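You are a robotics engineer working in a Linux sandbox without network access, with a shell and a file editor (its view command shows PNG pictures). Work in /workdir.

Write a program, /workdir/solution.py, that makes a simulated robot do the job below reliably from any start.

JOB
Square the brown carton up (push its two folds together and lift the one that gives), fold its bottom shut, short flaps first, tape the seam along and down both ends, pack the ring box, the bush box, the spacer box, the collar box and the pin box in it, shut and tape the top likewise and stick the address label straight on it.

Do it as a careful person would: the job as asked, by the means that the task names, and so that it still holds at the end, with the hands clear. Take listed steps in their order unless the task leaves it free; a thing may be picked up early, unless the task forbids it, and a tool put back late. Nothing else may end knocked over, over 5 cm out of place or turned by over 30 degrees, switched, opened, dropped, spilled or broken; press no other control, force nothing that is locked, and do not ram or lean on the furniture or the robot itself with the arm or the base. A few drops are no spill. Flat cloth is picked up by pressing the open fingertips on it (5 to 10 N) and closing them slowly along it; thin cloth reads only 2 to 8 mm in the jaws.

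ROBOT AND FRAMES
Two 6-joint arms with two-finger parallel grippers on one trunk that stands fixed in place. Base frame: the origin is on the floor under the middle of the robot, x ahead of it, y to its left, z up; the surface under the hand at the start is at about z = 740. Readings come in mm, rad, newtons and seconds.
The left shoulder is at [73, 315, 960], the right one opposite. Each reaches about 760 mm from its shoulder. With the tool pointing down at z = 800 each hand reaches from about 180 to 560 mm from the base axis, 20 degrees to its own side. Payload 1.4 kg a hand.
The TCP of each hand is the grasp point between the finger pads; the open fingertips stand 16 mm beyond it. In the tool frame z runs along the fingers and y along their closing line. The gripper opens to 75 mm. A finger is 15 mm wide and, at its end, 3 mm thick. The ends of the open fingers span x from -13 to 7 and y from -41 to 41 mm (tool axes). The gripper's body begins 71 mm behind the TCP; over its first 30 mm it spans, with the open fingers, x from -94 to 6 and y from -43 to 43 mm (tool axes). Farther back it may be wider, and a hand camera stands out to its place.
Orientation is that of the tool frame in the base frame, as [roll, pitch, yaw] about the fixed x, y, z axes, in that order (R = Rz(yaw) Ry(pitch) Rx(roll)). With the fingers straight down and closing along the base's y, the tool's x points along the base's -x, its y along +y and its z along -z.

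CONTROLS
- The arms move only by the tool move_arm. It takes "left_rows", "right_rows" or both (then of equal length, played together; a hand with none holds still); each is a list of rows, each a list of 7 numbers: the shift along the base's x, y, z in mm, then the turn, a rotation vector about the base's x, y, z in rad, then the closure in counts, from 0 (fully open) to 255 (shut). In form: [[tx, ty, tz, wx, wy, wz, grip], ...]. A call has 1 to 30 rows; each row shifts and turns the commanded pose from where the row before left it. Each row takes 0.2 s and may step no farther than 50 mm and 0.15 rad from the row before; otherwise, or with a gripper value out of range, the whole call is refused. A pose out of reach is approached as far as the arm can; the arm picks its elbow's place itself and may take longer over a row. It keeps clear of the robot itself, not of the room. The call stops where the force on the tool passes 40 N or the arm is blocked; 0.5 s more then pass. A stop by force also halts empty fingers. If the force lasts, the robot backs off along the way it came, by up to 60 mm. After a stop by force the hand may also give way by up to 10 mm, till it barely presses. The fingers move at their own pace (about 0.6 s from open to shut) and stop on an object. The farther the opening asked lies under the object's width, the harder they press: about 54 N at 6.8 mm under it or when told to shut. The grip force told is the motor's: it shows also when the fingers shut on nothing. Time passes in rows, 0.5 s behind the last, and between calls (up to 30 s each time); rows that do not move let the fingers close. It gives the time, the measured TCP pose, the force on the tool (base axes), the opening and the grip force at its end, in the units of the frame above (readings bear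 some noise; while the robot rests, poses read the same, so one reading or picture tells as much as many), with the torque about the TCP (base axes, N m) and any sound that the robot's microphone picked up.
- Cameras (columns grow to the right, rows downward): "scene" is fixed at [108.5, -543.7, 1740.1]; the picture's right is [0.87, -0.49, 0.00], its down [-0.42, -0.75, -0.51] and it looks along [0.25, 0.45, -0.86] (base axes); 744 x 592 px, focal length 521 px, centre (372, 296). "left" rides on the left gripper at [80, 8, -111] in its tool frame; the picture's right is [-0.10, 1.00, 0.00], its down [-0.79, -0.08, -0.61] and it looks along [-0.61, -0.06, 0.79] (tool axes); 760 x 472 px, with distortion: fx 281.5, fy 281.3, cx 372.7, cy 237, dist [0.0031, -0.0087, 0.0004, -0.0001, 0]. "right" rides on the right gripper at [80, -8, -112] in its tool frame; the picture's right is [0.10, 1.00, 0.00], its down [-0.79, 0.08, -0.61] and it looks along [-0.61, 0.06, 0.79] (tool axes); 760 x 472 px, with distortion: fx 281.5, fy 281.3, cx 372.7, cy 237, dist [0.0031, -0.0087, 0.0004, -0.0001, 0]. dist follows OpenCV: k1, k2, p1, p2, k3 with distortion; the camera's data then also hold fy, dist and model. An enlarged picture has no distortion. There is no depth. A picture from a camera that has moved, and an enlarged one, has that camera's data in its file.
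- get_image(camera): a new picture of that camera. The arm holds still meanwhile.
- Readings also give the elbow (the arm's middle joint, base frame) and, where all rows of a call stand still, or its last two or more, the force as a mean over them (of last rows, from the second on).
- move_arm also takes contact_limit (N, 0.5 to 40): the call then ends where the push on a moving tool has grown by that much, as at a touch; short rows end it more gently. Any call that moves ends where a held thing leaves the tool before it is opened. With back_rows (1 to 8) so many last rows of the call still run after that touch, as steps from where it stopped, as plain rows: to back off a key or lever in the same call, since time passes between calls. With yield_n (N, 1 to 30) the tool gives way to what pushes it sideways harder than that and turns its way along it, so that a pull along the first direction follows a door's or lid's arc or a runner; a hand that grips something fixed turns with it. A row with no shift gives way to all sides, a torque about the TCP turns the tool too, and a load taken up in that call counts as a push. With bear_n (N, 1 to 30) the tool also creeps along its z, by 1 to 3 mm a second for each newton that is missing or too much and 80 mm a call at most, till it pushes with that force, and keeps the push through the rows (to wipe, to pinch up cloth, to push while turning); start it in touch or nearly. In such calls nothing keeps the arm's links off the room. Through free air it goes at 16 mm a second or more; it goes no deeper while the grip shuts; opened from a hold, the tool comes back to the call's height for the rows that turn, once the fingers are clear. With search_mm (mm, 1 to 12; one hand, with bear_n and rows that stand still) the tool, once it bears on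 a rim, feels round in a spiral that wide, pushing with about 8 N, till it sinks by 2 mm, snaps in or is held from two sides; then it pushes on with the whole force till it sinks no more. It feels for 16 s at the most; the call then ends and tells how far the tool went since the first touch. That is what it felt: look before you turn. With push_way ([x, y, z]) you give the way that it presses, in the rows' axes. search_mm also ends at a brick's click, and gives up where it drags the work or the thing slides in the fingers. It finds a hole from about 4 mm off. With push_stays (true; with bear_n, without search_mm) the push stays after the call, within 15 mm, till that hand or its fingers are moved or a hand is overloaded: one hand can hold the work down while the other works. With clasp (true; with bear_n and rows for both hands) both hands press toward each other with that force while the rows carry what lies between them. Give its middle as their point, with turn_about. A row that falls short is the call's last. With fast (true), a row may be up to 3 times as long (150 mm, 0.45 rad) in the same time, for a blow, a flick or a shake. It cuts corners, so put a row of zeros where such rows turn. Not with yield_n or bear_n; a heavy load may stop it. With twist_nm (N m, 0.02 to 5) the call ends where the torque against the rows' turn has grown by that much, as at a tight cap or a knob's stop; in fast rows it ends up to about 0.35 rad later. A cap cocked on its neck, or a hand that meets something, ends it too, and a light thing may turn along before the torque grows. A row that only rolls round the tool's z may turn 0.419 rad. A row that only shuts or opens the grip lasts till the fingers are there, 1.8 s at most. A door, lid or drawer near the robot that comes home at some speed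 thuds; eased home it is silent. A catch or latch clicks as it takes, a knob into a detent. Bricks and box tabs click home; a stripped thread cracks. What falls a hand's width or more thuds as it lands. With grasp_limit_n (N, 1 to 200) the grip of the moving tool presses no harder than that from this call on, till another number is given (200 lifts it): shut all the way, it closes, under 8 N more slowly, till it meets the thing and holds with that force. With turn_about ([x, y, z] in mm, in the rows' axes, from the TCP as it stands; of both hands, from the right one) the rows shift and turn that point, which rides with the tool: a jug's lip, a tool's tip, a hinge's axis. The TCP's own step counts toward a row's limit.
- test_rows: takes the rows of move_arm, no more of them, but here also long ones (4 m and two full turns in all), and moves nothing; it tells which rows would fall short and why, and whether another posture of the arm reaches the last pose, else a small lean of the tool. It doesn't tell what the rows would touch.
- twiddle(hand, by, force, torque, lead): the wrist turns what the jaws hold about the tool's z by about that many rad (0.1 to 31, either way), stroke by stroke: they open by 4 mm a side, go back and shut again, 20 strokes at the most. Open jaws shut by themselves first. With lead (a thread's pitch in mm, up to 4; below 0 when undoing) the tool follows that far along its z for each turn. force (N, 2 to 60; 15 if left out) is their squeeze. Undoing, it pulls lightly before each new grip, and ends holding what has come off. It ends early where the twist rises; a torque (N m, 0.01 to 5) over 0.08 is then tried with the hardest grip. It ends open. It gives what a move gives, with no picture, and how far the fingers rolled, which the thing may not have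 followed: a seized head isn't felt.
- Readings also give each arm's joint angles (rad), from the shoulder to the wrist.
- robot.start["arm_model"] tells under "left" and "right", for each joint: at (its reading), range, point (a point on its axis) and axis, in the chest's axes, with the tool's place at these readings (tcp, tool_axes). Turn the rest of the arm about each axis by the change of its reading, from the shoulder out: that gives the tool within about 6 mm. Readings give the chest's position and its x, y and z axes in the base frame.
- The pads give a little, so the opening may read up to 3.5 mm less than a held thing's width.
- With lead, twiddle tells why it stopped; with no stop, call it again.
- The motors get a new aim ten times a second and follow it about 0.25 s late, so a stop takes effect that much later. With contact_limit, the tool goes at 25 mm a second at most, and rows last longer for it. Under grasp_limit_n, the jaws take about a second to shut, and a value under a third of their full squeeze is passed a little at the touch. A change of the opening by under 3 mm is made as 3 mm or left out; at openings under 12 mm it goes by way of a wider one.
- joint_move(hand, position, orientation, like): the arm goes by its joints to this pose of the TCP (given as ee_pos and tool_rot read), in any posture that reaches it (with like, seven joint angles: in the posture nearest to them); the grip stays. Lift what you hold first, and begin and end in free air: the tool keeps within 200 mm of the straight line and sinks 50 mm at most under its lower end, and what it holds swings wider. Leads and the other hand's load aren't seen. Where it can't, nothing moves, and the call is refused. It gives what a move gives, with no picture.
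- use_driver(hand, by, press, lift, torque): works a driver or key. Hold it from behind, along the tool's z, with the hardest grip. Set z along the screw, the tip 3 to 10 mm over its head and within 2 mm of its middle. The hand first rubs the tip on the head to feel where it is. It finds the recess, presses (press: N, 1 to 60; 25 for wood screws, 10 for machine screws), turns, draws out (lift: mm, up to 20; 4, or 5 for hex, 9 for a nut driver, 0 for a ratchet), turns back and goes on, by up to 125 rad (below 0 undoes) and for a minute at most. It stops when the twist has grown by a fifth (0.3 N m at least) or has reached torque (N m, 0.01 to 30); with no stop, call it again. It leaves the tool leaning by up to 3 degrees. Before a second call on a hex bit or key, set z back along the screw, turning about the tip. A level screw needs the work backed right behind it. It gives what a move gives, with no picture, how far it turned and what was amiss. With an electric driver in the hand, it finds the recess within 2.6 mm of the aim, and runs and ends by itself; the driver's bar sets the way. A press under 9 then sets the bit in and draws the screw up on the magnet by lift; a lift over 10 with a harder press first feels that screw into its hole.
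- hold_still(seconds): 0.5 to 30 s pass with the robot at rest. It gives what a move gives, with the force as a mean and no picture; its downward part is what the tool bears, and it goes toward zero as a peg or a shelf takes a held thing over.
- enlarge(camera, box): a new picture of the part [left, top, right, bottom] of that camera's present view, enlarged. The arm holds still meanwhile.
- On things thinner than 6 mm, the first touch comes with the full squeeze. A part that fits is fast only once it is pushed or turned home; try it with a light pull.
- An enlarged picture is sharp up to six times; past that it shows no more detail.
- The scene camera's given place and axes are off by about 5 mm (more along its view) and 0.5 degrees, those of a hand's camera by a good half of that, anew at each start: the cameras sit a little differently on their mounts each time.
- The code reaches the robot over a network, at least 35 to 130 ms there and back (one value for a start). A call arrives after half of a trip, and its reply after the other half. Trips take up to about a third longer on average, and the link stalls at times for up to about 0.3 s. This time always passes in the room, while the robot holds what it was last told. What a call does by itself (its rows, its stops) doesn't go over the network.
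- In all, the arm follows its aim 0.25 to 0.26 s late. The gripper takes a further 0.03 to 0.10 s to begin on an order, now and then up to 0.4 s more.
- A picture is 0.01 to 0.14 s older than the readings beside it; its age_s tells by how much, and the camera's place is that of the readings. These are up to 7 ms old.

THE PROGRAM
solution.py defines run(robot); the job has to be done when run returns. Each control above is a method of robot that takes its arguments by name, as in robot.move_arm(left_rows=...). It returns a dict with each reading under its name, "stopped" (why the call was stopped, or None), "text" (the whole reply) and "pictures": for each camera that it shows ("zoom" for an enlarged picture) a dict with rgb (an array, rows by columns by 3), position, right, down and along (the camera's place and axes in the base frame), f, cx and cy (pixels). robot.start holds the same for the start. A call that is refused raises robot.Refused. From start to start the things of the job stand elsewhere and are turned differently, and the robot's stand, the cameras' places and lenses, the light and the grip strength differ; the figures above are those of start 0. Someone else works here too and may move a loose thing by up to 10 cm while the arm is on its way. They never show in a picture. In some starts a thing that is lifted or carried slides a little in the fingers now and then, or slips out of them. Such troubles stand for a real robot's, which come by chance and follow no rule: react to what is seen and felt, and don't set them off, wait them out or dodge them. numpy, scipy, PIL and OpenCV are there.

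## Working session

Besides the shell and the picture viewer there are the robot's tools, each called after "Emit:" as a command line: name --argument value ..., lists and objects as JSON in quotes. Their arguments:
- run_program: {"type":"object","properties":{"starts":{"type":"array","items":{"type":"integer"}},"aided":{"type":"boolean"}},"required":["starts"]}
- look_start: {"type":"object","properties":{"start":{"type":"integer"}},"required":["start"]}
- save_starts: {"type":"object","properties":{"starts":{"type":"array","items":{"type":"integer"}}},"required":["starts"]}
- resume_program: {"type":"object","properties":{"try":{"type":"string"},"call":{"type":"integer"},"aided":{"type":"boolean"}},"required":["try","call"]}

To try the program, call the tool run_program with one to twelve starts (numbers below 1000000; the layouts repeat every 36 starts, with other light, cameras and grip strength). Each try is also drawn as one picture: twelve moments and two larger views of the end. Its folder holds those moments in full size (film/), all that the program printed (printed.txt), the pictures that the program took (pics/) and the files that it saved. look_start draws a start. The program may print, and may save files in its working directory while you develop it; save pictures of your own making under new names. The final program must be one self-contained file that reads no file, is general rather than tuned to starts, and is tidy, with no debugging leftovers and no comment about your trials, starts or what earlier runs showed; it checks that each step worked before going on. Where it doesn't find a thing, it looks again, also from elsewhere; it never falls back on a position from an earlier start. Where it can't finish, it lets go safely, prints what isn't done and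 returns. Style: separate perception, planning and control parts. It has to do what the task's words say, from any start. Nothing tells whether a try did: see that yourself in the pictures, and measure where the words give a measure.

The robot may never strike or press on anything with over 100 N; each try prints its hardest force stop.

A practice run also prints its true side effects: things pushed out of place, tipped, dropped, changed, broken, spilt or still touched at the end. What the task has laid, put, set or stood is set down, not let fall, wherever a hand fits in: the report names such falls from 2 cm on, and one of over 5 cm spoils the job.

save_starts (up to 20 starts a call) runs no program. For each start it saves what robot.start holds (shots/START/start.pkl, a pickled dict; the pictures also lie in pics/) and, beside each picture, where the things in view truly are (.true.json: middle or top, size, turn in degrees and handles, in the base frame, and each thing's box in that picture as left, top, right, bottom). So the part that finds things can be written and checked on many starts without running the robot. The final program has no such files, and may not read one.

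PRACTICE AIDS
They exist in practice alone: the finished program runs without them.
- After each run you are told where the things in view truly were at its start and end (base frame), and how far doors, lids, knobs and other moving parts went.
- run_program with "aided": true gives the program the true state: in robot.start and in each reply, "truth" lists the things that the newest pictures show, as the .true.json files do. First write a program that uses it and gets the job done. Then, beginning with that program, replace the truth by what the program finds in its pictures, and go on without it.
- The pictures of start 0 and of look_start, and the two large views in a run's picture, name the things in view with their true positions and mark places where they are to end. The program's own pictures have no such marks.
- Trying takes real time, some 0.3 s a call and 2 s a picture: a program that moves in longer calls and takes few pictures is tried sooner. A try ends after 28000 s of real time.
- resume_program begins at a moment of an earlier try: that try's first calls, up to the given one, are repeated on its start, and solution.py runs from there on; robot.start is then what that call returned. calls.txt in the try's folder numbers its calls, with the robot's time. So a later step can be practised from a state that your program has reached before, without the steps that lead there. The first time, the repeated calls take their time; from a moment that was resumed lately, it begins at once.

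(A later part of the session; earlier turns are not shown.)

```bash
cd /workdir; ls src dev; wc -l src/*.py; cat src/70_job.py
```

```text
dev:
ba.py
ba2.py
ba3.py
ba4.pkl
ba4.py
ba4_a.pkl
ba4_b.pkl
ba5.py
base.py
build.py
cbench.py
cl.py
dev.py
e1.py
e10.py
e11.py
e2.py
e3.py
e4.py
e5.py
e6.py
e7.py
e8.py
e9.py
ed.py
fo.py
fv.py
ge.py
kin0.py
last.py
lay.py
lib.py
m0.py
mont.py
mp.py
old
rect.py
room.py
s5.py
summ.py
surv.py
t1.py
t10.py
t11.py
t12.py
t13.py
t14.py
t15.py
t16.py
t17.py
t18.py
t19.pkl
t19.py
t2.py
t20.py
t21.py
t22.py
t23.py
t24.py
t25.py
t26.py
t27.py
t28.py
t29.py
t3.py
t30.py
t4.py
t40.py
t41.py
t42.py
t43.py
t5.py
t6.py
t7.py
t8.py
t9.py
t_kin.py
tr.sh
truth.pkl
worlds.py
x1.py
x2.py
x3.py
x4.py
x5.py
zm.py

src:
10_geom.py
15_shapes.py
20_views.py
22_fitting.py
24_things.py
26_carton.py
28_world.py
30_plan.py
32_carton_plan.py
34_table_plan.py
40_ctrl.py
50_moves.py
55_eyes.py
60_skills.py
70_job.py
   210 src/10_geom.py
   257 src/15_shapes.py
   182 src/20_views.py
   230 src/22_fitting.py
   180 src/24_things.py
   137 src/26_carton.py
    30 src/28_world.py
   143 src/30_plan.py
   282 src/32_carton_plan.py
   236 src/34_table_plan.py
   259 src/40_ctrl.py
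   119 src/50_moves.py
   179 src/55_eyes.py
   455 src/60_skills.py
   377 src/70_job.py
  3276 total


# =============================================================================
# The job, step by step
# =============================================================================

ATTEMPTS = 6
BOX_WEIGHT = 2.5


class Job:
    """Each step first looks how things stand, so that it can be begun anew after trouble."""

    def __init__(self, robot):
        self.rig, self.world = Rig(robot), World()
        self.mover = Mover(self.rig, self.world)
        self.eyes, self.porter = Eyes(self.mover), Porter(self.mover)
        self.layout = self.gun_home = None
        self.in_hand = {}       # by hand: the name of the thing, its grasp and where it was taken from

    def steps(self):
        return [('look over the table', self.look_over),
                ('make room', self.make_room),
                ('square the carton up', self.square_up),
                ('fold the bottom shut', self.fold_bottom),
                ('tape the bottom', lambda: self.tape(self.fold_bottom, self.layout.bottom, EMPTY_PROP)),
                ('turn the carton over', self.turn_over),
                *[('pack the ' + name, lambda name=name: self.pack(name)) for name in SLOTS],
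                ('fold the top shut', self.fold_top),
                ('tape the top', lambda: self.tape(self.fold_top, self.layout.top, FULL_PROP)),
                ('stick the label on', self.stick_label)]

    def closing_steps(self):
        """What is done at the end even if the job could not be finished."""
        return [('put the tape gun back', self.put_gun_back)] * bool(self.layout) + [('take the hands clear', self.finish)]

    def attempt(self, name, step):
        """Whether the step could be done."""
        for count in range(ATTEMPTS):
            try:
                if count:
                    self.recover()
                step()
                return True
            except (Trouble, self.rig.robot.Refused) as trouble:
                print('%s: %s' % (name, trouble))
        return False

    def recover(self):
        """Get the hands free after trouble: find what has slipped from them and set down what has not."""
        self.eyes.sure = False
        self.mover.recover()
        for hand, (name, grasp, source) in list(self.in_hand.items()):
            arm = self.rig[hand]
            if not self.porter.holds(grasp) or not arm.carried:
                self.porter.release(hand, grasp.gap)
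                self.laid(hand, flat_pose(*(arm.aim @ grasp.hold.inverse()).p[:2], source.yaw, source.p[2]))
                self.eyes.locate_gun() if name == 'gun' else self.find_stray(name)
            elif name != 'gun':
                self.put(hand, source)

    # ------------------------------------------------------------------------- boxes and gun

    def laid(self, hand, pose):
        """Note that the thing from the hand now lies at pose."""
        name = self.in_hand.pop(hand)[0]
        if name == 'gun':
            self.world.gun = pose
        else:
            self.world.boxes[name] = Block(pose, vec(*BOXES[name][1]) / 2)

    def find_stray(self, name):
        """Find a box that has gone astray, on the table or in the carton."""
        world = self.world
        try:
            self.eyes.locate_box(name)
            if np.all(np.abs(world.carton.pose.local(world.boxes[name].pose.p)) < vec(WIDTH, LENGTH, DEPTH) / 2):
                world.remove(name)
        except Trouble:
            if not shows_in(self.eyes.watch_spot(world.carton.rim.p), world.carton, name):
                raise
            world.remove(name)

    def put(self, hand, pose):
        self.porter.put(self.in_hand[hand][1], pose)
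        self.laid(hand, pose)

    def put_if_free(self, hand, pose):
        """Set a box down at pose; if something lies there, take it back and see what has moved."""
        _, grasp, source = self.in_hand[hand]
        if self.porter.put(grasp, pose, 14):
            self.laid(hand, pose)
        else:
            self.put(hand, source)
            self.eyes.check_boxes(self.eyes.watch_spot(pose.p, 130))

    def pick(self, name, grasp, pose, solids, weight, middle):
        try:
            self.porter.pick(grasp, pose, solids, weight, middle)
        finally:
            if self.rig[grasp.hand].carried:
                self.in_hand[grasp.hand] = (name, grasp, pose)
                self.world.remove(name)

    def reach_box(self, name, plan):
        """Take a hand over a box as plan(box) says: with a grasp, and what is to follow. Gives both."""
        world = self.world
        for _ in range(4):
            box = world.boxes[name]
            grasp, sequel = plan(box)
            self.porter.hover(grasp, box.pose)
            self.eyes.locate_box(name, self.eyes.look(grasp.hand))
            distance, angle = box.pose.gap(world.boxes[name].pose)
            if distance < 8 and angle < 10:
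                return grasp, sequel
        raise Trouble('the %s does not stay where it is' % name)

    def pick_box(self, name, grasp):
        box = self.world.boxes[name]
        self.pick(name, grasp, box.pose, [box], BOX_WEIGHT, box.pose.p)

    def fetch_gun(self, hold):
        world, grasp = self.world, gun_grasp(hold)
        if 'right' in self.in_hand:
            if self.in_hand['right'][1].hold is hold:
                return
            self.put('right', self.layout.gun_rest)
        for _ in range(4):
            gun = world.gun
            if margin('right', [(gun @ hold).backed(height) for height in (0, HOVER)]) < 2:
                if hold is CARRY_GRASP:
                    raise Trouble('the tape gun is out of reach')
                self.move_gun(self.layout.gun_rest)
                continue
            self.porter.hover(grasp, gun)
            self.eyes.locate_gun()
            if gun.gap(world.gun)[0] < 15:
                gun = world.gun
                return self.pick('gun', grasp, gun, gun_solids(gun) + drooped_head(gun @ hold, gun), GUN_WEIGHT, gun.at(GUN_MIDDLE))
        raise Trouble('the tape gun does not stay where it is')

    def move_gun(self, goal):
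        self.fetch_gun(CARRY_GRASP)
        self.put('right', goal)

    def move_box(self, name, busy, least_room=0):
        """Park a box clear of the busy points; if it cannot be grasped where it lies, only draw it out from there."""
        world = self.world

        def plan(box):
            grasp, room = best_grasp(box, world.solids(name))
            if room < 3:
                return best_drawing(box, world.table, world.solids(name))
            goal, room = best_parking(name, grasp, world, self.layout, busy)
            if room < least_room:
                raise Crowded('there is no free place for the ' + name)
            return grasp, goal

        grasp, goal = self.reach_box(name, plan)
        if grasp.width:
            self.pick_box(name, grasp)
            self.put_if_free(grasp.hand, goal)
        else:
            self.porter.draw(grasp, world.boxes[name].pose, goal)
            world.boxes[name] = world.boxes[name]._replace(pose=goal)
            self.eyes.locate_box(name, self.eyes.look(grasp.hand))

    def clear_boxes(self):
        """Park the boxes that lie in the way, the freest first."""
        world = self.world
        for _ in range(2 * len(BOXES)):
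            names = [name for name, box in world.boxes.items() if self.layout.in_way(box)]
            if not names:
                break
            self.move_box(max(names, key=lambda name: best_grasp(world.boxes[name], world.solids(name))[1]), self.layout.busy)

    def make_packable(self, name, carton, busy):
        """If there is little room to pack a box into the carton from where it lies, move it, given a free place."""
        with suppress(Crowded):
            for wanted in (6, 3, 0):
                if best_packing(name, self.world.boxes[name], carton, self.world.solids('carton', name))[2] > wanted:
                    break
                self.move_box(name, busy, 3)

    # ------------------------------------------------------------------------- the steps

    def look_over(self):
        self.eyes.survey()
        self.gun_home, self.layout = self.world.gun, Layout(self.world)

    def make_room(self):
        self.clear_boxes()
        if not self.world.gun or self.world.gun.gap(self.layout.gun_rest)[0] > 30:
            self.move_gun(self.layout.gun_rest)
        for name in SLOTS:
            self.make_packable(name, self.layout.open_carton, self.layout.busy)

    def square_up(self):
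        world, goal = self.world, flat_pose(*self.layout.squaring).shifted(0, -Squarer.PLAY / 2, 0)
        if world.carton.shear < -80:
            Squarer(self.mover).hover()
        for _ in range(8):
            self.eyes.locate_lying()
            self.clear_boxes()
            squarer, short = Squarer(self.mover), -world.carton.shear
            distance, angle = squarer.flat.gap(goal)
            if short < 3.5:
                return
            if short < 80:
                squarer.open(90 - short, min(7.0, 0.4 * short))
            elif distance < 14 and angle < 5:
                squarer.open(FLAT, 7.0)
            else:
                squarer.drag(drag_path(squarer.flat, goal, world.solids('carton')))
        raise Trouble('the carton does not stay square')

    def tumble(self, place):
        """Give the carton a quarter turn forward."""
        before = self.world.carton
        self.clear_boxes()
        self.mover.carry(tumble_path(before, place))
        self.eyes.locate_carton(self.world.carton, before, shear=3)
        if self.world.carton.pose.R[:, 2] @ before.pose.R[:, 2] > 0.7:
            raise Trouble('the carton did not turn')

    def slide(self, place, within=16.0):
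        """Bring the carton to a place unless it is there."""
        aim = place
        for _ in range(3):
            if norm((self.world.carton.place - place) * (1, 1, 3)) < within:
                break
            self.clear_boxes()
            self.mover.carry(slide_path(self.world.carton, aim))
            self.eyes.locate_carton()
            aim = place + np.clip(aim - self.world.carton.place, -vec(14, 14, 7), vec(14, 14, 7))

    def fold_bottom(self):
        world = self.world
        self.eyes.make_sure()
        if world.carton.pose.R[2, 2] < 0.7:
            self.tumble(self.layout.folding)
        for _ in range(5):
            self.slide(self.layout.folding, 35)
            angles, folder = world.carton.upper, Folder(self.mover)
            risen = [hand for hand in SIDE if angles[hand] < 80 and angles['near'] < 20]
            if risen:
                folder.crease_shorts(SIDE)
            elif not world.carton.half_shut:
                folder.crease_longs()
            else:
                return
            self.eyes.locate_flaps()
        raise Trouble('the flaps do not stay folded')

    def tape(self, fold, place, prop_force):
        """Tape the upper seam at the place; fold is the step that leaves its flaps half shut."""
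        world = self.world
        if 'right' in self.in_hand:
            self.put('right', self.layout.gun_rest)
        if self.eyes.sure or not self.eyes.taped():
            if not world.carton.half_shut:
                fold()
            self.slide(place)
            taper = Taper(self.eyes, prop_force)
            taper.set_flaps()
            self.fetch_gun(TAPE_GRASP)
            taper.tape()
            self.put('right', self.layout.gun_rest)
            if not self.eyes.taped():
                raise Trouble('the tape is not whole')
        world.carton = world.carton.bent(**SHUT_FLAPS)

    def turn_over(self):
        world = self.world
        self.eyes.make_sure()
        if world.carton.upper['near'] > 60:
            if world.carton.pose.R[2, 2] > 0.7:
                self.tumble(self.layout.tipping)
            if world.carton.pose.R[2, 2] > -0.7:
                self.tumble(self.layout.packing)
            world.carton = world.carton.inverted()
        self.slide(self.layout.packing, 30)
        for _ in range(3):
            upright = [hand for hand in SIDE if world.carton.upper[hand] > -48]
            if not upright:
                return
            Folder(self.mover).spread(upright)
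            self.eyes.locate_flaps()
        raise Trouble('the short flaps do not stay spread')

    def pack(self, name):
        world = self.world
        self.eyes.make_sure()
        if name not in world.boxes:
            return
        self.mover.stand_aside(OTHER[hand_for(world.boxes[name].pose)])

        def plan(box):
            grasp, way, room = best_packing(name, box, world.carton, world.solids('carton', name))
            if room < -2:
                raise Trouble('the %s cannot be packed from where it lies' % name)
            return grasp, (grasp, way)

        self.make_packable(name, world.carton, points_of(world.carton.solids()))
        grasp, way = self.reach_box(name, plan)
        self.pick_box(name, grasp)
        outward = np.sign(SLOTS[name][0])
        self.porter.pack(grasp, way, [world.carton.rim.R @ vec(outward * x, y, 0) for x, y in ((0, 0), (6, -6), (-4, -12))])
        _, _, source = self.in_hand.pop(grasp.hand)
        views = self.eyes.look(grasp.hand) + self.eyes.locate_flaps()
        if not shows_in(views, world.carton, name):
            world.boxes[name] = Block(source, vec(*BOXES[name][1]) / 2)
            self.find_stray(name)
            raise Trouble('the %s did not show in the carton' % name)

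    def fold_top(self):
        world = self.world
        self.eyes.make_sure()
        for _ in range(3):
            self.slide(self.layout.packing, 35)
            angles, folder = world.carton.upper, Folder(self.mover)
            if world.carton.half_shut:
                return
            folder.shut_over_goods() if max(angles['near'], angles['far']) < 20 else folder.crease_longs()
            self.eyes.locate_flaps()
        raise Trouble('the flaps do not stay folded')

    def take_label(self):
        self.mover.stand_aside('right')
        self.eyes.locate_label()
        Labeller(self.mover).peel()
        if self.eyes.label_left_behind():
            self.porter.release('left', 26)
            raise Trouble('the label stayed on its feeder')

    def stick_label(self):
        eyes, left = self.eyes, self.rig['left']
        if not eyes.sure and not left.carried and eyes.stuck_label():
            self.mover.stand_aside('left')
            Labeller(self.mover).press_down()
        else:
            eyes.make_sure()
            if not left.carried:
                self.take_label()
            labeller = Labeller(self.mover)
            labeller.bring()
            labeller.stick()
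        label = eyes.stuck_label()
        if not label or abs(wrap(label.yaw - self.world.carton.seam.yaw, 180)) > 10:
            raise Trouble('the label is not straight on the carton')

    def put_gun_back(self):
        world = self.world
        self.eyes.make_sure()
        self.slide(place_clear_of(world, self.gun_home), 10)
        self.mover.stand_aside('left')
        self.move_gun(self.gun_home)
        self.eyes.locate_gun()
        distance, angle = world.gun.gap(self.gun_home)
        if distance > 20 or angle > 12:
            raise Trouble('the tape gun is not in its place')

    def finish(self):
        """Set down what the hands hold and take them clear."""
        self.recover()
        if 'right' in self.in_hand:
            self.put('right', self.layout.gun_rest)
        self.mover.stand_aside(*SIDE)


def run(robot):
    job = Job(robot)
    steps = job.steps()
    while steps and job.attempt(*steps[0]):
        steps.pop(0)
    undone = [name for name, _ in steps] + [name for name, step in job.closing_steps() if not job.attempt(name, step)]
    print('Not done: ' + '; '.join(undone) if undone else 'All done.')
```

```bash
cd /workdir; cat src/60_skills.py
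```

```text
# =============================================================================
# Control: the hands' skills
# =============================================================================

class Skill:
    def __init__(self, mover):
        self.mover, self.rig, self.world = mover, mover.rig, mover.world


class Porter(Skill):
    """Picks up and sets down the boxes and the tape gun."""

    def hover(self, grasp, pose):
        self.rig.jaws(**{grasp.hand: grasp.gap})
        self.mover.travel(**{grasp.hand: (pose @ grasp.hold).backed(HOVER)})

    def holds(self, grasp):
        return abs(self.rig[grasp.hand].opening - grasp.width + 1.5) < 5

    def pick(self, grasp, pose, solids, weight, middle):
        """Lift the thing at pose, which is made of the solids and has its weight at middle."""
        hand, tool, arm = grasp.hand, pose @ grasp.hold, self.rig[grasp.hand]
        self.mover.travel(**{hand: tool.backed(HOVER)})
        self.mover.move(80, **{hand: tool.backed(solids[0].corners[:, 2].max() - tool.p[2] + 23)})
        self.rig.settle(hand)
        self.mover.move(50, **{hand: tool})
        blocked = norm(arm.pose.p - tool.p) > 11
        if not blocked:
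            self.rig.settle(hand, within=2.5, tries=1)
            self.rig.jaws(3, **{hand: 0})
        if blocked or not self.holds(grasp):
            self.rig.jaws(2, **{hand: grasp.gap})
            self.mover.move(80, **{hand: tool.backed(HOVER)})
            raise Trouble('the hand met something' if blocked else 'the grasp missed')
        arm.carried, arm.load = seen_from(tool, solids), (weight, tool.local(middle))
        self.mover.move(80, **{hand: [tool.shifted(0, 0, 20), tool.shifted(0, 0, 30).backed(30)]})

    def draw(self, touch, pose, goal):
        """Press the fingertips on the box at pose and draw it over the table to the goal."""
        hand, start, end = touch.hand, pose @ touch.hold, goal @ touch.hold
        self.mover.move(80, **{hand: start.backed(18)})
        self.rig.settle(hand)
        self.mover.move(40, **{hand: start.backed(4)})
        self.mover.move(30, push={hand: pressing(-7 * UP)}, rest=1, **{hand: start})
        self.mover.move(60, push={hand: pressing(3 * unit(end.p - start.p) - 7 * UP)}, **{hand: end})
        self.mover.move(60, **{hand: [end.shifted(0, 0, 10), end.backed(HOVER)]})

    def lower(self, hand, tool, leeway=math.inf):
        """Ease what the hand holds onto its support. False if it comes to rest too high; it is then borne again."""
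        arm, load = self.rig[hand], self.rig[hand].load
        self.rig.settle(hand)
        self.mover.move(45, **{hand: tool.shifted(0, 0, -1)})
        arm.load = None
        self.mover.move(**{hand: tool})
        if arm.pose.p[2] > tool.p[2] + leeway:
            arm.load = load
        return not arm.load

    def release(self, hand, gap):
        self.rig[hand].carried, self.rig[hand].load = [], None
        self.rig.jaws(2, **{hand: gap})

    def put(self, grasp, pose, leeway=math.inf):
        """Set the thing down on the table at pose. False if something lies there."""
        hand, tool = grasp.hand, pose @ grasp.hold
        self.mover.travel(**{hand: tool.shifted(0, 0, 50)})
        self.mover.move(80, **{hand: tool.shifted(0, 0, 14)})
        if not self.lower(hand, tool, leeway):
            self.mover.move(80, **{hand: tool.shifted(0, 0, 60)})
            return False
        self.release(hand, grasp.width + 12)
        self.mover.move(90, **{hand: tool.backed(HOVER)})
        return True

    def pack(self, grasp, way, nudges):
        """Take the box along its way into the carton, nudged aside if it catches, and leave it there; the hand ends above."""
        hand, line = grasp.hand, [frame @ grasp.hold for frame in way]
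        self.mover.travel(**{hand: line[0]})
        self.mover.move(**{hand: line[1:3]})
        self.rig.settle(hand)
        for nudge in nudges:
            over, down = (pose.shifted(nudge) for pose in line[4:])
            self.mover.move(80, **{hand: [line[3], over]})
            seated = self.lower(hand, down, 12)
            if not self.holds(grasp):
                break
            if seated:
                self.release(hand, grasp.width + 7)
                return self.mover.move(80, **{hand: [over, line[3], line[2]]})
            self.mover.move(80, **{hand: over})
        self.mover.move(80, **{hand: [over] + line[3::-1]})
        raise Trouble('the box does not go into its place')


class Squarer(Skill):
    """Opens the flat carton: the left fingertips stop one fold while the right ones lift the other."""

    STOP, PLAY, OVERBENT = LENGTH / 2 + 1, 14.0, 138.0

    def __init__(self, mover):
        super().__init__(mover)
        self.flat, self.gap = flat_frame(self.world.carton), 16.0

    def hover(self):
        self.rig.jaws(left=0, right=0)
        self.mover.travel(**{hand: drag_pose(hand, self.flat, 50) for hand in SIDE})

    def drag(self, path):
        push = {hand: pressing(-5 * UP) for hand in SIDE}
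        self.hover()
        self.mover.move(50, **{hand: drag_pose(hand, self.flat, 14) for hand in SIDE})
        self.mover.move(40, push=push, rest=1, **{hand: drag_pose(hand, self.flat, 9) for hand in SIDE})
        routes = {hand: [drag_pose(hand, frame, 9) for frame in path] for hand in SIDE}
        self.mover.move(80, push={hand: pressing(2.2 * unit(route[-1].p - route[-3].p) - 5 * UP) for hand, route in routes.items()}, **routes)
        self.flat, self.world.carton = path[-1], raised(path[-1], FLAT)
        self.mover.move(60, **{hand: drag_pose(hand, self.flat, 50) for hand in SIDE})

    def straddle(self, angle, y=0.0, z=-1.0):
        return straddle_pose(self.flat, angle, self.gap, y, z)

    def squeeze(self, angles, force, lift, speed=40, rest=0, stop=STOP, y=0.0):
        """Push the folds together while the right one goes through the angles."""
        push = {'left': pressing(self.flat.R @ vec(0, -force, -2.5 - max(lift, 0))), 'right': pressing(self.flat.R @ vec(0, force, lift))}
        self.mover.move(speed, push=push, rest=rest, left=stop_pose(self.flat, stop), right=[self.straddle(angle, y) for angle in angles])

    def take_hold(self, angle):
        """Set the left fingertips down short of their fold, and push the carton up to them by the other fold."""
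        self.gap, off = (16.0, -7) if angle < 30 else (30.0, -3)
        stop = self.STOP + self.PLAY
        self.rig.jaws(left=0, right=self.gap)
        self.mover.travel(left=stop_pose(self.flat, stop, 30), right=self.straddle(angle, off, 5).backed(30))
        self.mover.move(50, left=stop_pose(self.flat, stop, 4), right=self.straddle(angle, off, 6))
        self.rig.settle(*SIDE)
        self.squeeze([angle], 0, -2, 30, 1, stop, off)
        self.squeeze([angle], 0, -1.5, 35, 0, stop, self.PLAY + (14 if angle < 30 else 0))
        felt = self.flat.local(self.rig['left'].pose.at(0, 3, 16))[1]
        self.flat = self.flat.shifted(self.flat.R[:, 1] * (felt - self.STOP))

    def crack(self, angle):
        """Push the folds together and lift the one that gives."""
        self.squeeze([angle], 8, -2, 30, 2)
        self.squeeze([max(angle, 9)], 12, 1)
        for force in (17, 23):
            self.squeeze([max(angle, 10)], force, force / 12, rest=2)
        self.squeeze([max(angle, 12)], 7, 0.6, rest=1)
        self.squeeze(np.linspace(max(angle, 20), 40, 3), 5.5, 0, 60)

    def overbend(self, angle, seconds):
        """Fold the carton past square and hold it there, so that it springs back to square."""
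        self.gap = 26.0
        self.rig['right'].grip = closure(self.gap)
        if angle < 85:
            self.squeeze(np.linspace(angle + 5, 90, 7), 5, -1, 70)
        self.squeeze(np.linspace(95, 108, 3), 4.5, -3, 50)
        angles = np.linspace(110, self.OVERBENT, 8)
        self.mover.move(40, push={'right': pressing(self.flat.R @ vec(0, 2, -7))}, right=[self.straddle(angle) for angle in angles],
                        left=[stop_pose(self.flat, 98 + 78 * math.tan(rad(angle - 90)), 3) for angle in angles])
        self.rig.call('hold_still', seconds=max(0.5, seconds))
        self.mover.move(60, left=stop_pose(self.flat, 210, 30), right=[self.straddle(angle, -2, 2) for angle in np.linspace(130, 100, 5)])
        self.mover.move(60, right=[self.straddle(90, -10, 20), self.straddle(85, -40, 45)])

    def open(self, angle, seconds):
        self.take_hold(angle)
        if angle < 30:
            self.crack(angle)
        self.world.carton = raised(self.flat, 90)
        self.overbend(max(angle, 40), seconds)


class Folder(Skill):
    """Bends the upper flaps with shut fingertips."""

    def __init__(self, mover):
        super().__init__(mover)
        self.rim, self.angles = self.world.carton.rim, self.world.carton.upper

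    def flap_push(self, hand, kind, force, first):
        """A push square to a flap that grows to force as the flap turns from its first angle."""
        way, hinge = {short_pose: (vec(0, 1, 0), vec(0, LENGTH / 2, 0)), spread_pose: (vec(0, -1, 0), vec(0, LENGTH / 2, 0)),
                      long_pose: (vec(1, 0, 0), vec(WIDTH / 2, 0, 0))}[kind]
        way, hinge = SIDE[hand] * way, SIDE[hand] * hinge
        turns, shares = ((0, 18, 90), (0, 0.5, 1)) if kind is long_pose else ((0, 60), (0, 1))

        def push(pose):
            tip = self.rim.local(pose.at(TIP)) - hinge
            angle = wrap(deg(math.atan2(-tip @ way, tip[2])) - 50) + 50
            return wrench(pose, -force * np.interp(angle - first, turns, shares) * self.rim.R @ (cos(angle) * way + sin(angle) * UP), TIP)

        return push

    def turn(self, kind, force, spans, rest=0, first=0.0, **options):
        """Take the hands' flaps of one kind through their spans of angles."""
        self.mover.move(70, push={hand: self.flap_push(hand, kind, force, first) for hand in spans}, rest=rest,
                        **{hand: [kind(hand, self.rim, angle, **options.get(hand, {})) for angle in np.linspace(*span, 10)]
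                           for hand, span in spans.items()})

    def bent(self, **angles):
        self.world.carton = self.world.carton.bent(**angles)

    def reach_shorts(self, hands):
        self.rig.jaws(**dict.fromkeys(hands, 0))
        self.mover.travel(**{hand: short_entry(hand, self.rim, self.angles[hand]) for hand in hands})
        self.mover.move(60, **{hand: short_pose(hand, self.rim, self.angles[hand], 7) for hand in hands})
        self.rig.settle(*hands)

    def crease_shorts(self, hands):
        """Fold short flaps far into the empty carton, so that they stay down."""
        self.reach_shorts(hands)
        self.turn(short_pose, 5, {hand: (self.angles[hand], 175) for hand in hands})
        self.bent(**dict.fromkeys(hands, 100))
        self.mover.move(80, **{hand: short_exit(hand, self.rim) for hand in hands})

    def shut_long(self, hand):
        """Press the hand's long flap shut and keep it so."""
        start = min(40, self.angles[LONG_FLAP[hand]])
        self.mover.travel(**{hand: long_pose(hand, self.rim, start, 20)})
        self.rig.settle(hand)
        self.turn(long_pose, 8, {hand: (start, 95)}, rest=2, first=start - 2)
        self.bent(**{LONG_FLAP[hand]: 90})

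    def crease_longs(self):
        """Press the long flaps shut in turn, so that they stay half shut. One hand backs the carton while the other pushes."""
        self.rig.jaws(left=0, right=0)
        for hand, other in OTHER.items():
            flap = LONG_FLAP[hand]
            if self.angles[flap] < HALF_SHUT:
                self.mover.travel(**{hand: long_pose(hand, self.rim, self.angles[flap], 20), other: backing_pose(other, self.rim, 26)})
                self.rig.settle(other)
                self.mover.move(40, **{other: backing_pose(other, self.rim, 3)})
                self.shut_long(hand)
                self.bent(**{flap: 48})
                self.mover.move(80, **{hand: long_exit(hand, self.rim), other: backing_pose(other, self.rim, 26)})

    def spread(self, hands):
        """Bend short flaps outward, out of the way of the packing."""
        starts = {hand: -self.angles[hand] for hand in hands}
        self.rig.jaws(**dict.fromkeys(hands, 0))
        self.mover.travel(**{hand: spread_pose(hand, self.rim, angle, 35, 115) for hand, angle in starts.items()})
        self.mover.move(60, **{hand: spread_pose(hand, self.rim, angle, 30, 72) for hand, angle in starts.items()})
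        self.rig.settle(*hands)
        self.turn(spread_pose, 3.5, {hand: (angle, 130) for hand, angle in starts.items()})
        self.bent(**dict.fromkeys(hands, -66))
        self.mover.move(80, **{hand: [spread_pose(hand, self.rim, angle) for angle in np.linspace(130, 50, 6)]
                               + [spread_pose(hand, self.rim, 45, 10, 100)] for hand in hands})

    def shut_over_goods(self):
        """Fold the right short flap to stay, and hold the left one down until a long flap lies over it."""
        spans = {hand: (self.angles[hand], 97) for hand in SIDE}
        self.reach_shorts(SIDE)
        self.turn(short_pose, 3, spans, first=min(self.angles[hand] for hand in SIDE) - 5, left={'aside': 32})
        self.turn(short_pose, 5, {'right': (97, 175)})
        self.bent(left=97, right=100)
        self.mover.move(80, right=short_exit('right', self.rim))
        self.shut_long('right')
        held = self.rig['left'].aim
        self.mover.move(80, left=[held.shifted(self.rim.R @ vec(0, y, z)) for y, z in ((15, 14), (110, 45))])
        self.shut_long('left')
        self.bent(near=48, far=48)
        self.mover.move(80, **{hand: long_exit(hand, self.rim) for hand in SIDE})


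Prop = namedtuple('Prop', 'pose down back')     # the left hand's pose, its press from above and its share of the roller's push


class Taper(Skill):
    """Runs the tape gun up the right end, along the seam and down the left end, while the left hand holds the carton."""

    def __init__(self, eyes, prop_force):
        super().__init__(eyes.mover)
        self.eyes, self.seam, self.grasp, self.prop_force = eyes, self.world.carton.seam, TAPE_GRASP, prop_force
        self.prop, self.rips = None, 0

    @property
    def roller(self):
        return self.seam.local((self.rig['right'].pose @ self.grasp.inverse()).at(ROLLER))

    def hand(self, u, z, lean):
        return gun_over(self.seam, u, z, lean) @ self.grasp

    def roll(self, *places, push=(0, 0), speed=35, rest=0):
        """Move the roller through places (u, z, lean), pushing along u and z."""
        routes = {'right': [self.hand(*place) for place in places]}
        pushes = {'right': pressing(self.seam.R @ vec(push[0], 0, push[1]), self.grasp.local(ROLLER))}
        if self.prop:
            routes['left'], pushes['left'] = self.prop.pose, pressing(self.seam.R @ vec(-self.prop.back * push[0], 0, -self.prop.down))
        self.mover.move(speed, push=pushes, rest=rest, **routes)
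        *cut, running = self.rig.heard.split('snap')
        self.rips = running.count('rip') + (0 if cut else self.rips)

    def anchor(self, axis, expected):
        """Shift the seam's frame to where the roller feels the carton."""
        self.seam = self.seam.shifted(self.seam.R[:, axis] * (self.roller[axis] - expected))

    def press_on(self, place, way, force=ROLLER_PUSH):
        """Press the roller on by degrees, so that it finds the carton gently."""
        for share in (0.35, 0.65, 1.0):
            self.roll(place, push=share * force * vec(*way), rest=1)
            if way[0] and share < 1:
                self.anchor(0, place[0])

    def let_go(self, *line):
        self.prop = None
        self.mover.move(70, left=line)

    def give_up(self, let_go):
        """Take the gun off, then the left hand."""
        self.roll((-200, 35, START_LEAN), speed=60)
        let_go()
        raise Trouble('the tape does not take')

    def first_end(self):
        carton = self.world.carton
        clasp, _ = best_clasp('left', carton, [carton.pose], self.world.solids('carton'))
        away, close, on = (carton.pose @ off_wall('left', clasp, distance) for distance in (28, 7, 0))
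        self.rig.jaws(left=CLASP_GAP)
        self.mover.travel(right=self.hand(*ROLLER_WAY[0]), left=away)
        self.grasp = self.eyes.gun_hold()
        self.mover.move(70, right=self.hand(-155, -TAB, START_LEAN), left=close)
        self.rig.settle(*SIDE)
        self.prop = Prop(on, 0, 0.9)
        for force in ROLLER_PUSH * vec(1.1, 1.5):
            self.press_on((-WALL, -TAB, START_LEAN), (1, 0), force)
            self.roll((-WALL, -8, START_LEAN), push=(force, 0))
            self.anchor(0, -WALL)
            self.roll((-WALL - 3, -8, START_LEAN))
            if self.rips:
                return self.let_go(away)
            self.roll((-WALL - 12, -12, START_LEAN), (-WALL - 12, -TAB, START_LEAN), speed=60)
        self.give_up(lambda: self.let_go(away))

    def hold_flaps(self):
        self.rig.jaws(left=72)
        self.mover.travel(left=roof_pose(self.seam, 10, 95))
        self.mover.move(80, left=roof_pose(self.seam, 0, 68))
        self.rig.settle('left')
        for z, force, gap in ((27, 5, 72), (6, 9, 60), (1, 12, 36)):
            self.rig['left'].grip = closure(gap)
            self.mover.move(50, push={'left': pressing(-force * UP)}, rest=1, left=roof_pose(self.seam, 0, z))
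        self.prop = Prop(self.rig['left'].aim, 12, 0)

    def let_flaps_go(self):
        self.let_go(roof_pose(self.seam, 0, 40), roof_pose(self.seam, 10, 95))

    def set_flaps(self):
        """Hold the long flaps shut for a while, so that they spring back less."""
        self.hold_flaps()
        self.rig.call('hold_still', seconds=4.0)
        self.let_flaps_go()

    def along_seam(self):
        rips, self.world.carton = self.rips, self.world.carton.bent(**SHUT_FLAPS)
        self.roll((-WALL, 18, START_LEAN), (-98, 20, START_LEAN), speed=50)
        self.press_on((-100, 12, -12), (0, -1))
        self.roll((-40, 12, -10), push=(0.5, -ROLLER_PUSH))
        if self.rips <= rips:
            self.give_up(self.let_flaps_go)
        self.let_go(roof_pose(self.seam, 6, 12), roof_pose(self.seam, 40, 45))
        self.rig['left'].grip = closure(10)
        self.mover.stand_aside('left')
        self.roll((0, 12, 0), (60, 12, 15), (100, 12, 27), push=(0.5, -ROLLER_PUSH), speed=45)
        if abs(self.roller[2] - 12) < 12:
            self.anchor(2, 12)

    def second_end(self):
        self.roll((104, 17, 28), (120, 17, 34), (142, 17, 50), (146, -14, END_LEAN), speed=45)
        self.rig.settle('right')
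        pose, _ = best_prop(self.seam, self.prop_force)
        self.mover.travel(left=pose.shifted(0, 0, 25))
        allowed = (force for force in self.prop_force * vec(1, 0.75, 0.5)
                   if self.rig.allows(left=[strained('left', pose.shifted(0, 0, -12), -force * UP, TIP)] * 4,
                                      right=second_end_postures(self.seam)))
        self.prop = Prop(pose, next(allowed, 3), 0.3)
        self.roll((138, -14, END_LEAN), rest=1)
        self.press_on((WALL, -14, END_LEAN), (-1, 0))
        self.roll((WALL, -TAB, END_LEAN), push=(-ROLLER_PUSH, 0))
        self.roll((WALL + 6, -TAB, END_LEAN))
        self.let_go(pose.shifted(0, 0, 30))
        self.mover.stand_aside('left')
        self.roll(*ROLLER_WAY[-2:], speed=80)

    def tape(self):
        """The world keeps the long flaps as half shut until the tape has been seen to hold them."""
        loose = self.world.carton
        try:
            self.first_end()
            self.hold_flaps()
            self.along_seam()
            self.second_end()
        finally:
            self.world.carton = loose


class Labeller(Skill):
    """Takes the label with the left hand and presses it on with the right one."""

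    def __init__(self, mover):
        super().__init__(mover)
        self.pinch = best_pinch(self.world.label, self.world.solids('feeder'))
        self.target = label_frame(self.world.carton)

    def left(self, x, z, pitch=28):
        return pinch_pose(self.target, x, z, self.pinch._replace(pitch=pitch))

    def peel(self):
        line = peeling_line(self.world.label, self.pinch)
        self.rig.jaws(left=26)
        self.mover.travel(left=line[0])
        self.rig.settle('left')
        self.mover.move(40, left=line[1])
        self.rig.settle('left')
        self.rig.jaws(3, left=0)
        self.mover.move(50, left=line[2:])
        level = pinch_pose(ORIGIN, PINCH_AT, 0, self.pinch._replace(pitch=0))
        self.rig['left'].carried = seen_from(level, [block(ORIGIN, (-57, -38, -25), (50, 38, 5))])

    def bring(self):
        self.rig.jaws(right=0)
        self.mover.travel(left=self.left(PINCH_AT, 85, 20), right=dab_pose(self.target, 120, 70))
        self.rig.settle('left')

    def dab(self, x, force=6):
        self.mover.move(50, right=dab_pose(self.target, x, 14))
        self.rig.settle('right')
        self.mover.move(30, push={'right': pressing(-force * UP)}, rest=2, right=dab_pose(self.target, x, 0))

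    def lift_dab(self, x, z=14):
        self.mover.move(40, right=dab_pose(self.target, x, z))

    def press_down(self):
        self.rig.jaws(right=0)
        self.mover.travel(right=dab_pose(self.target, 40, 50))
        for x in (40, 0, -40):
            self.dab(x)
            self.lift_dab(x, 20)
        self.lift_dab(-40, 50)

    def stick(self):
        self.mover.move(40, left=self.left(PINCH_AT, 45, 20))
        self.rig.settle('left', within=1.0)
        self.mover.move(30, left=[self.left(PINCH_AT, 15, 20), self.left(PINCH_AT, 8)])
        self.rig.settle('left')
        self.lift_dab(55, 40)
        self.dab(42, 5)
        self.lift_dab(42)
        self.dab(5)
        self.rig['left'].carried = []
        self.rig.jaws(2, left=9)
        self.mover.move(30, left=[self.left(-57, 10), self.left(-72, 12), self.left(-100, 20)])
        self.mover.move(left=self.left(-130, 75))
        self.lift_dab(5)
        self.lift_dab(-38, 25)
        self.dab(-38)
        self.lift_dab(-38, 50)
```

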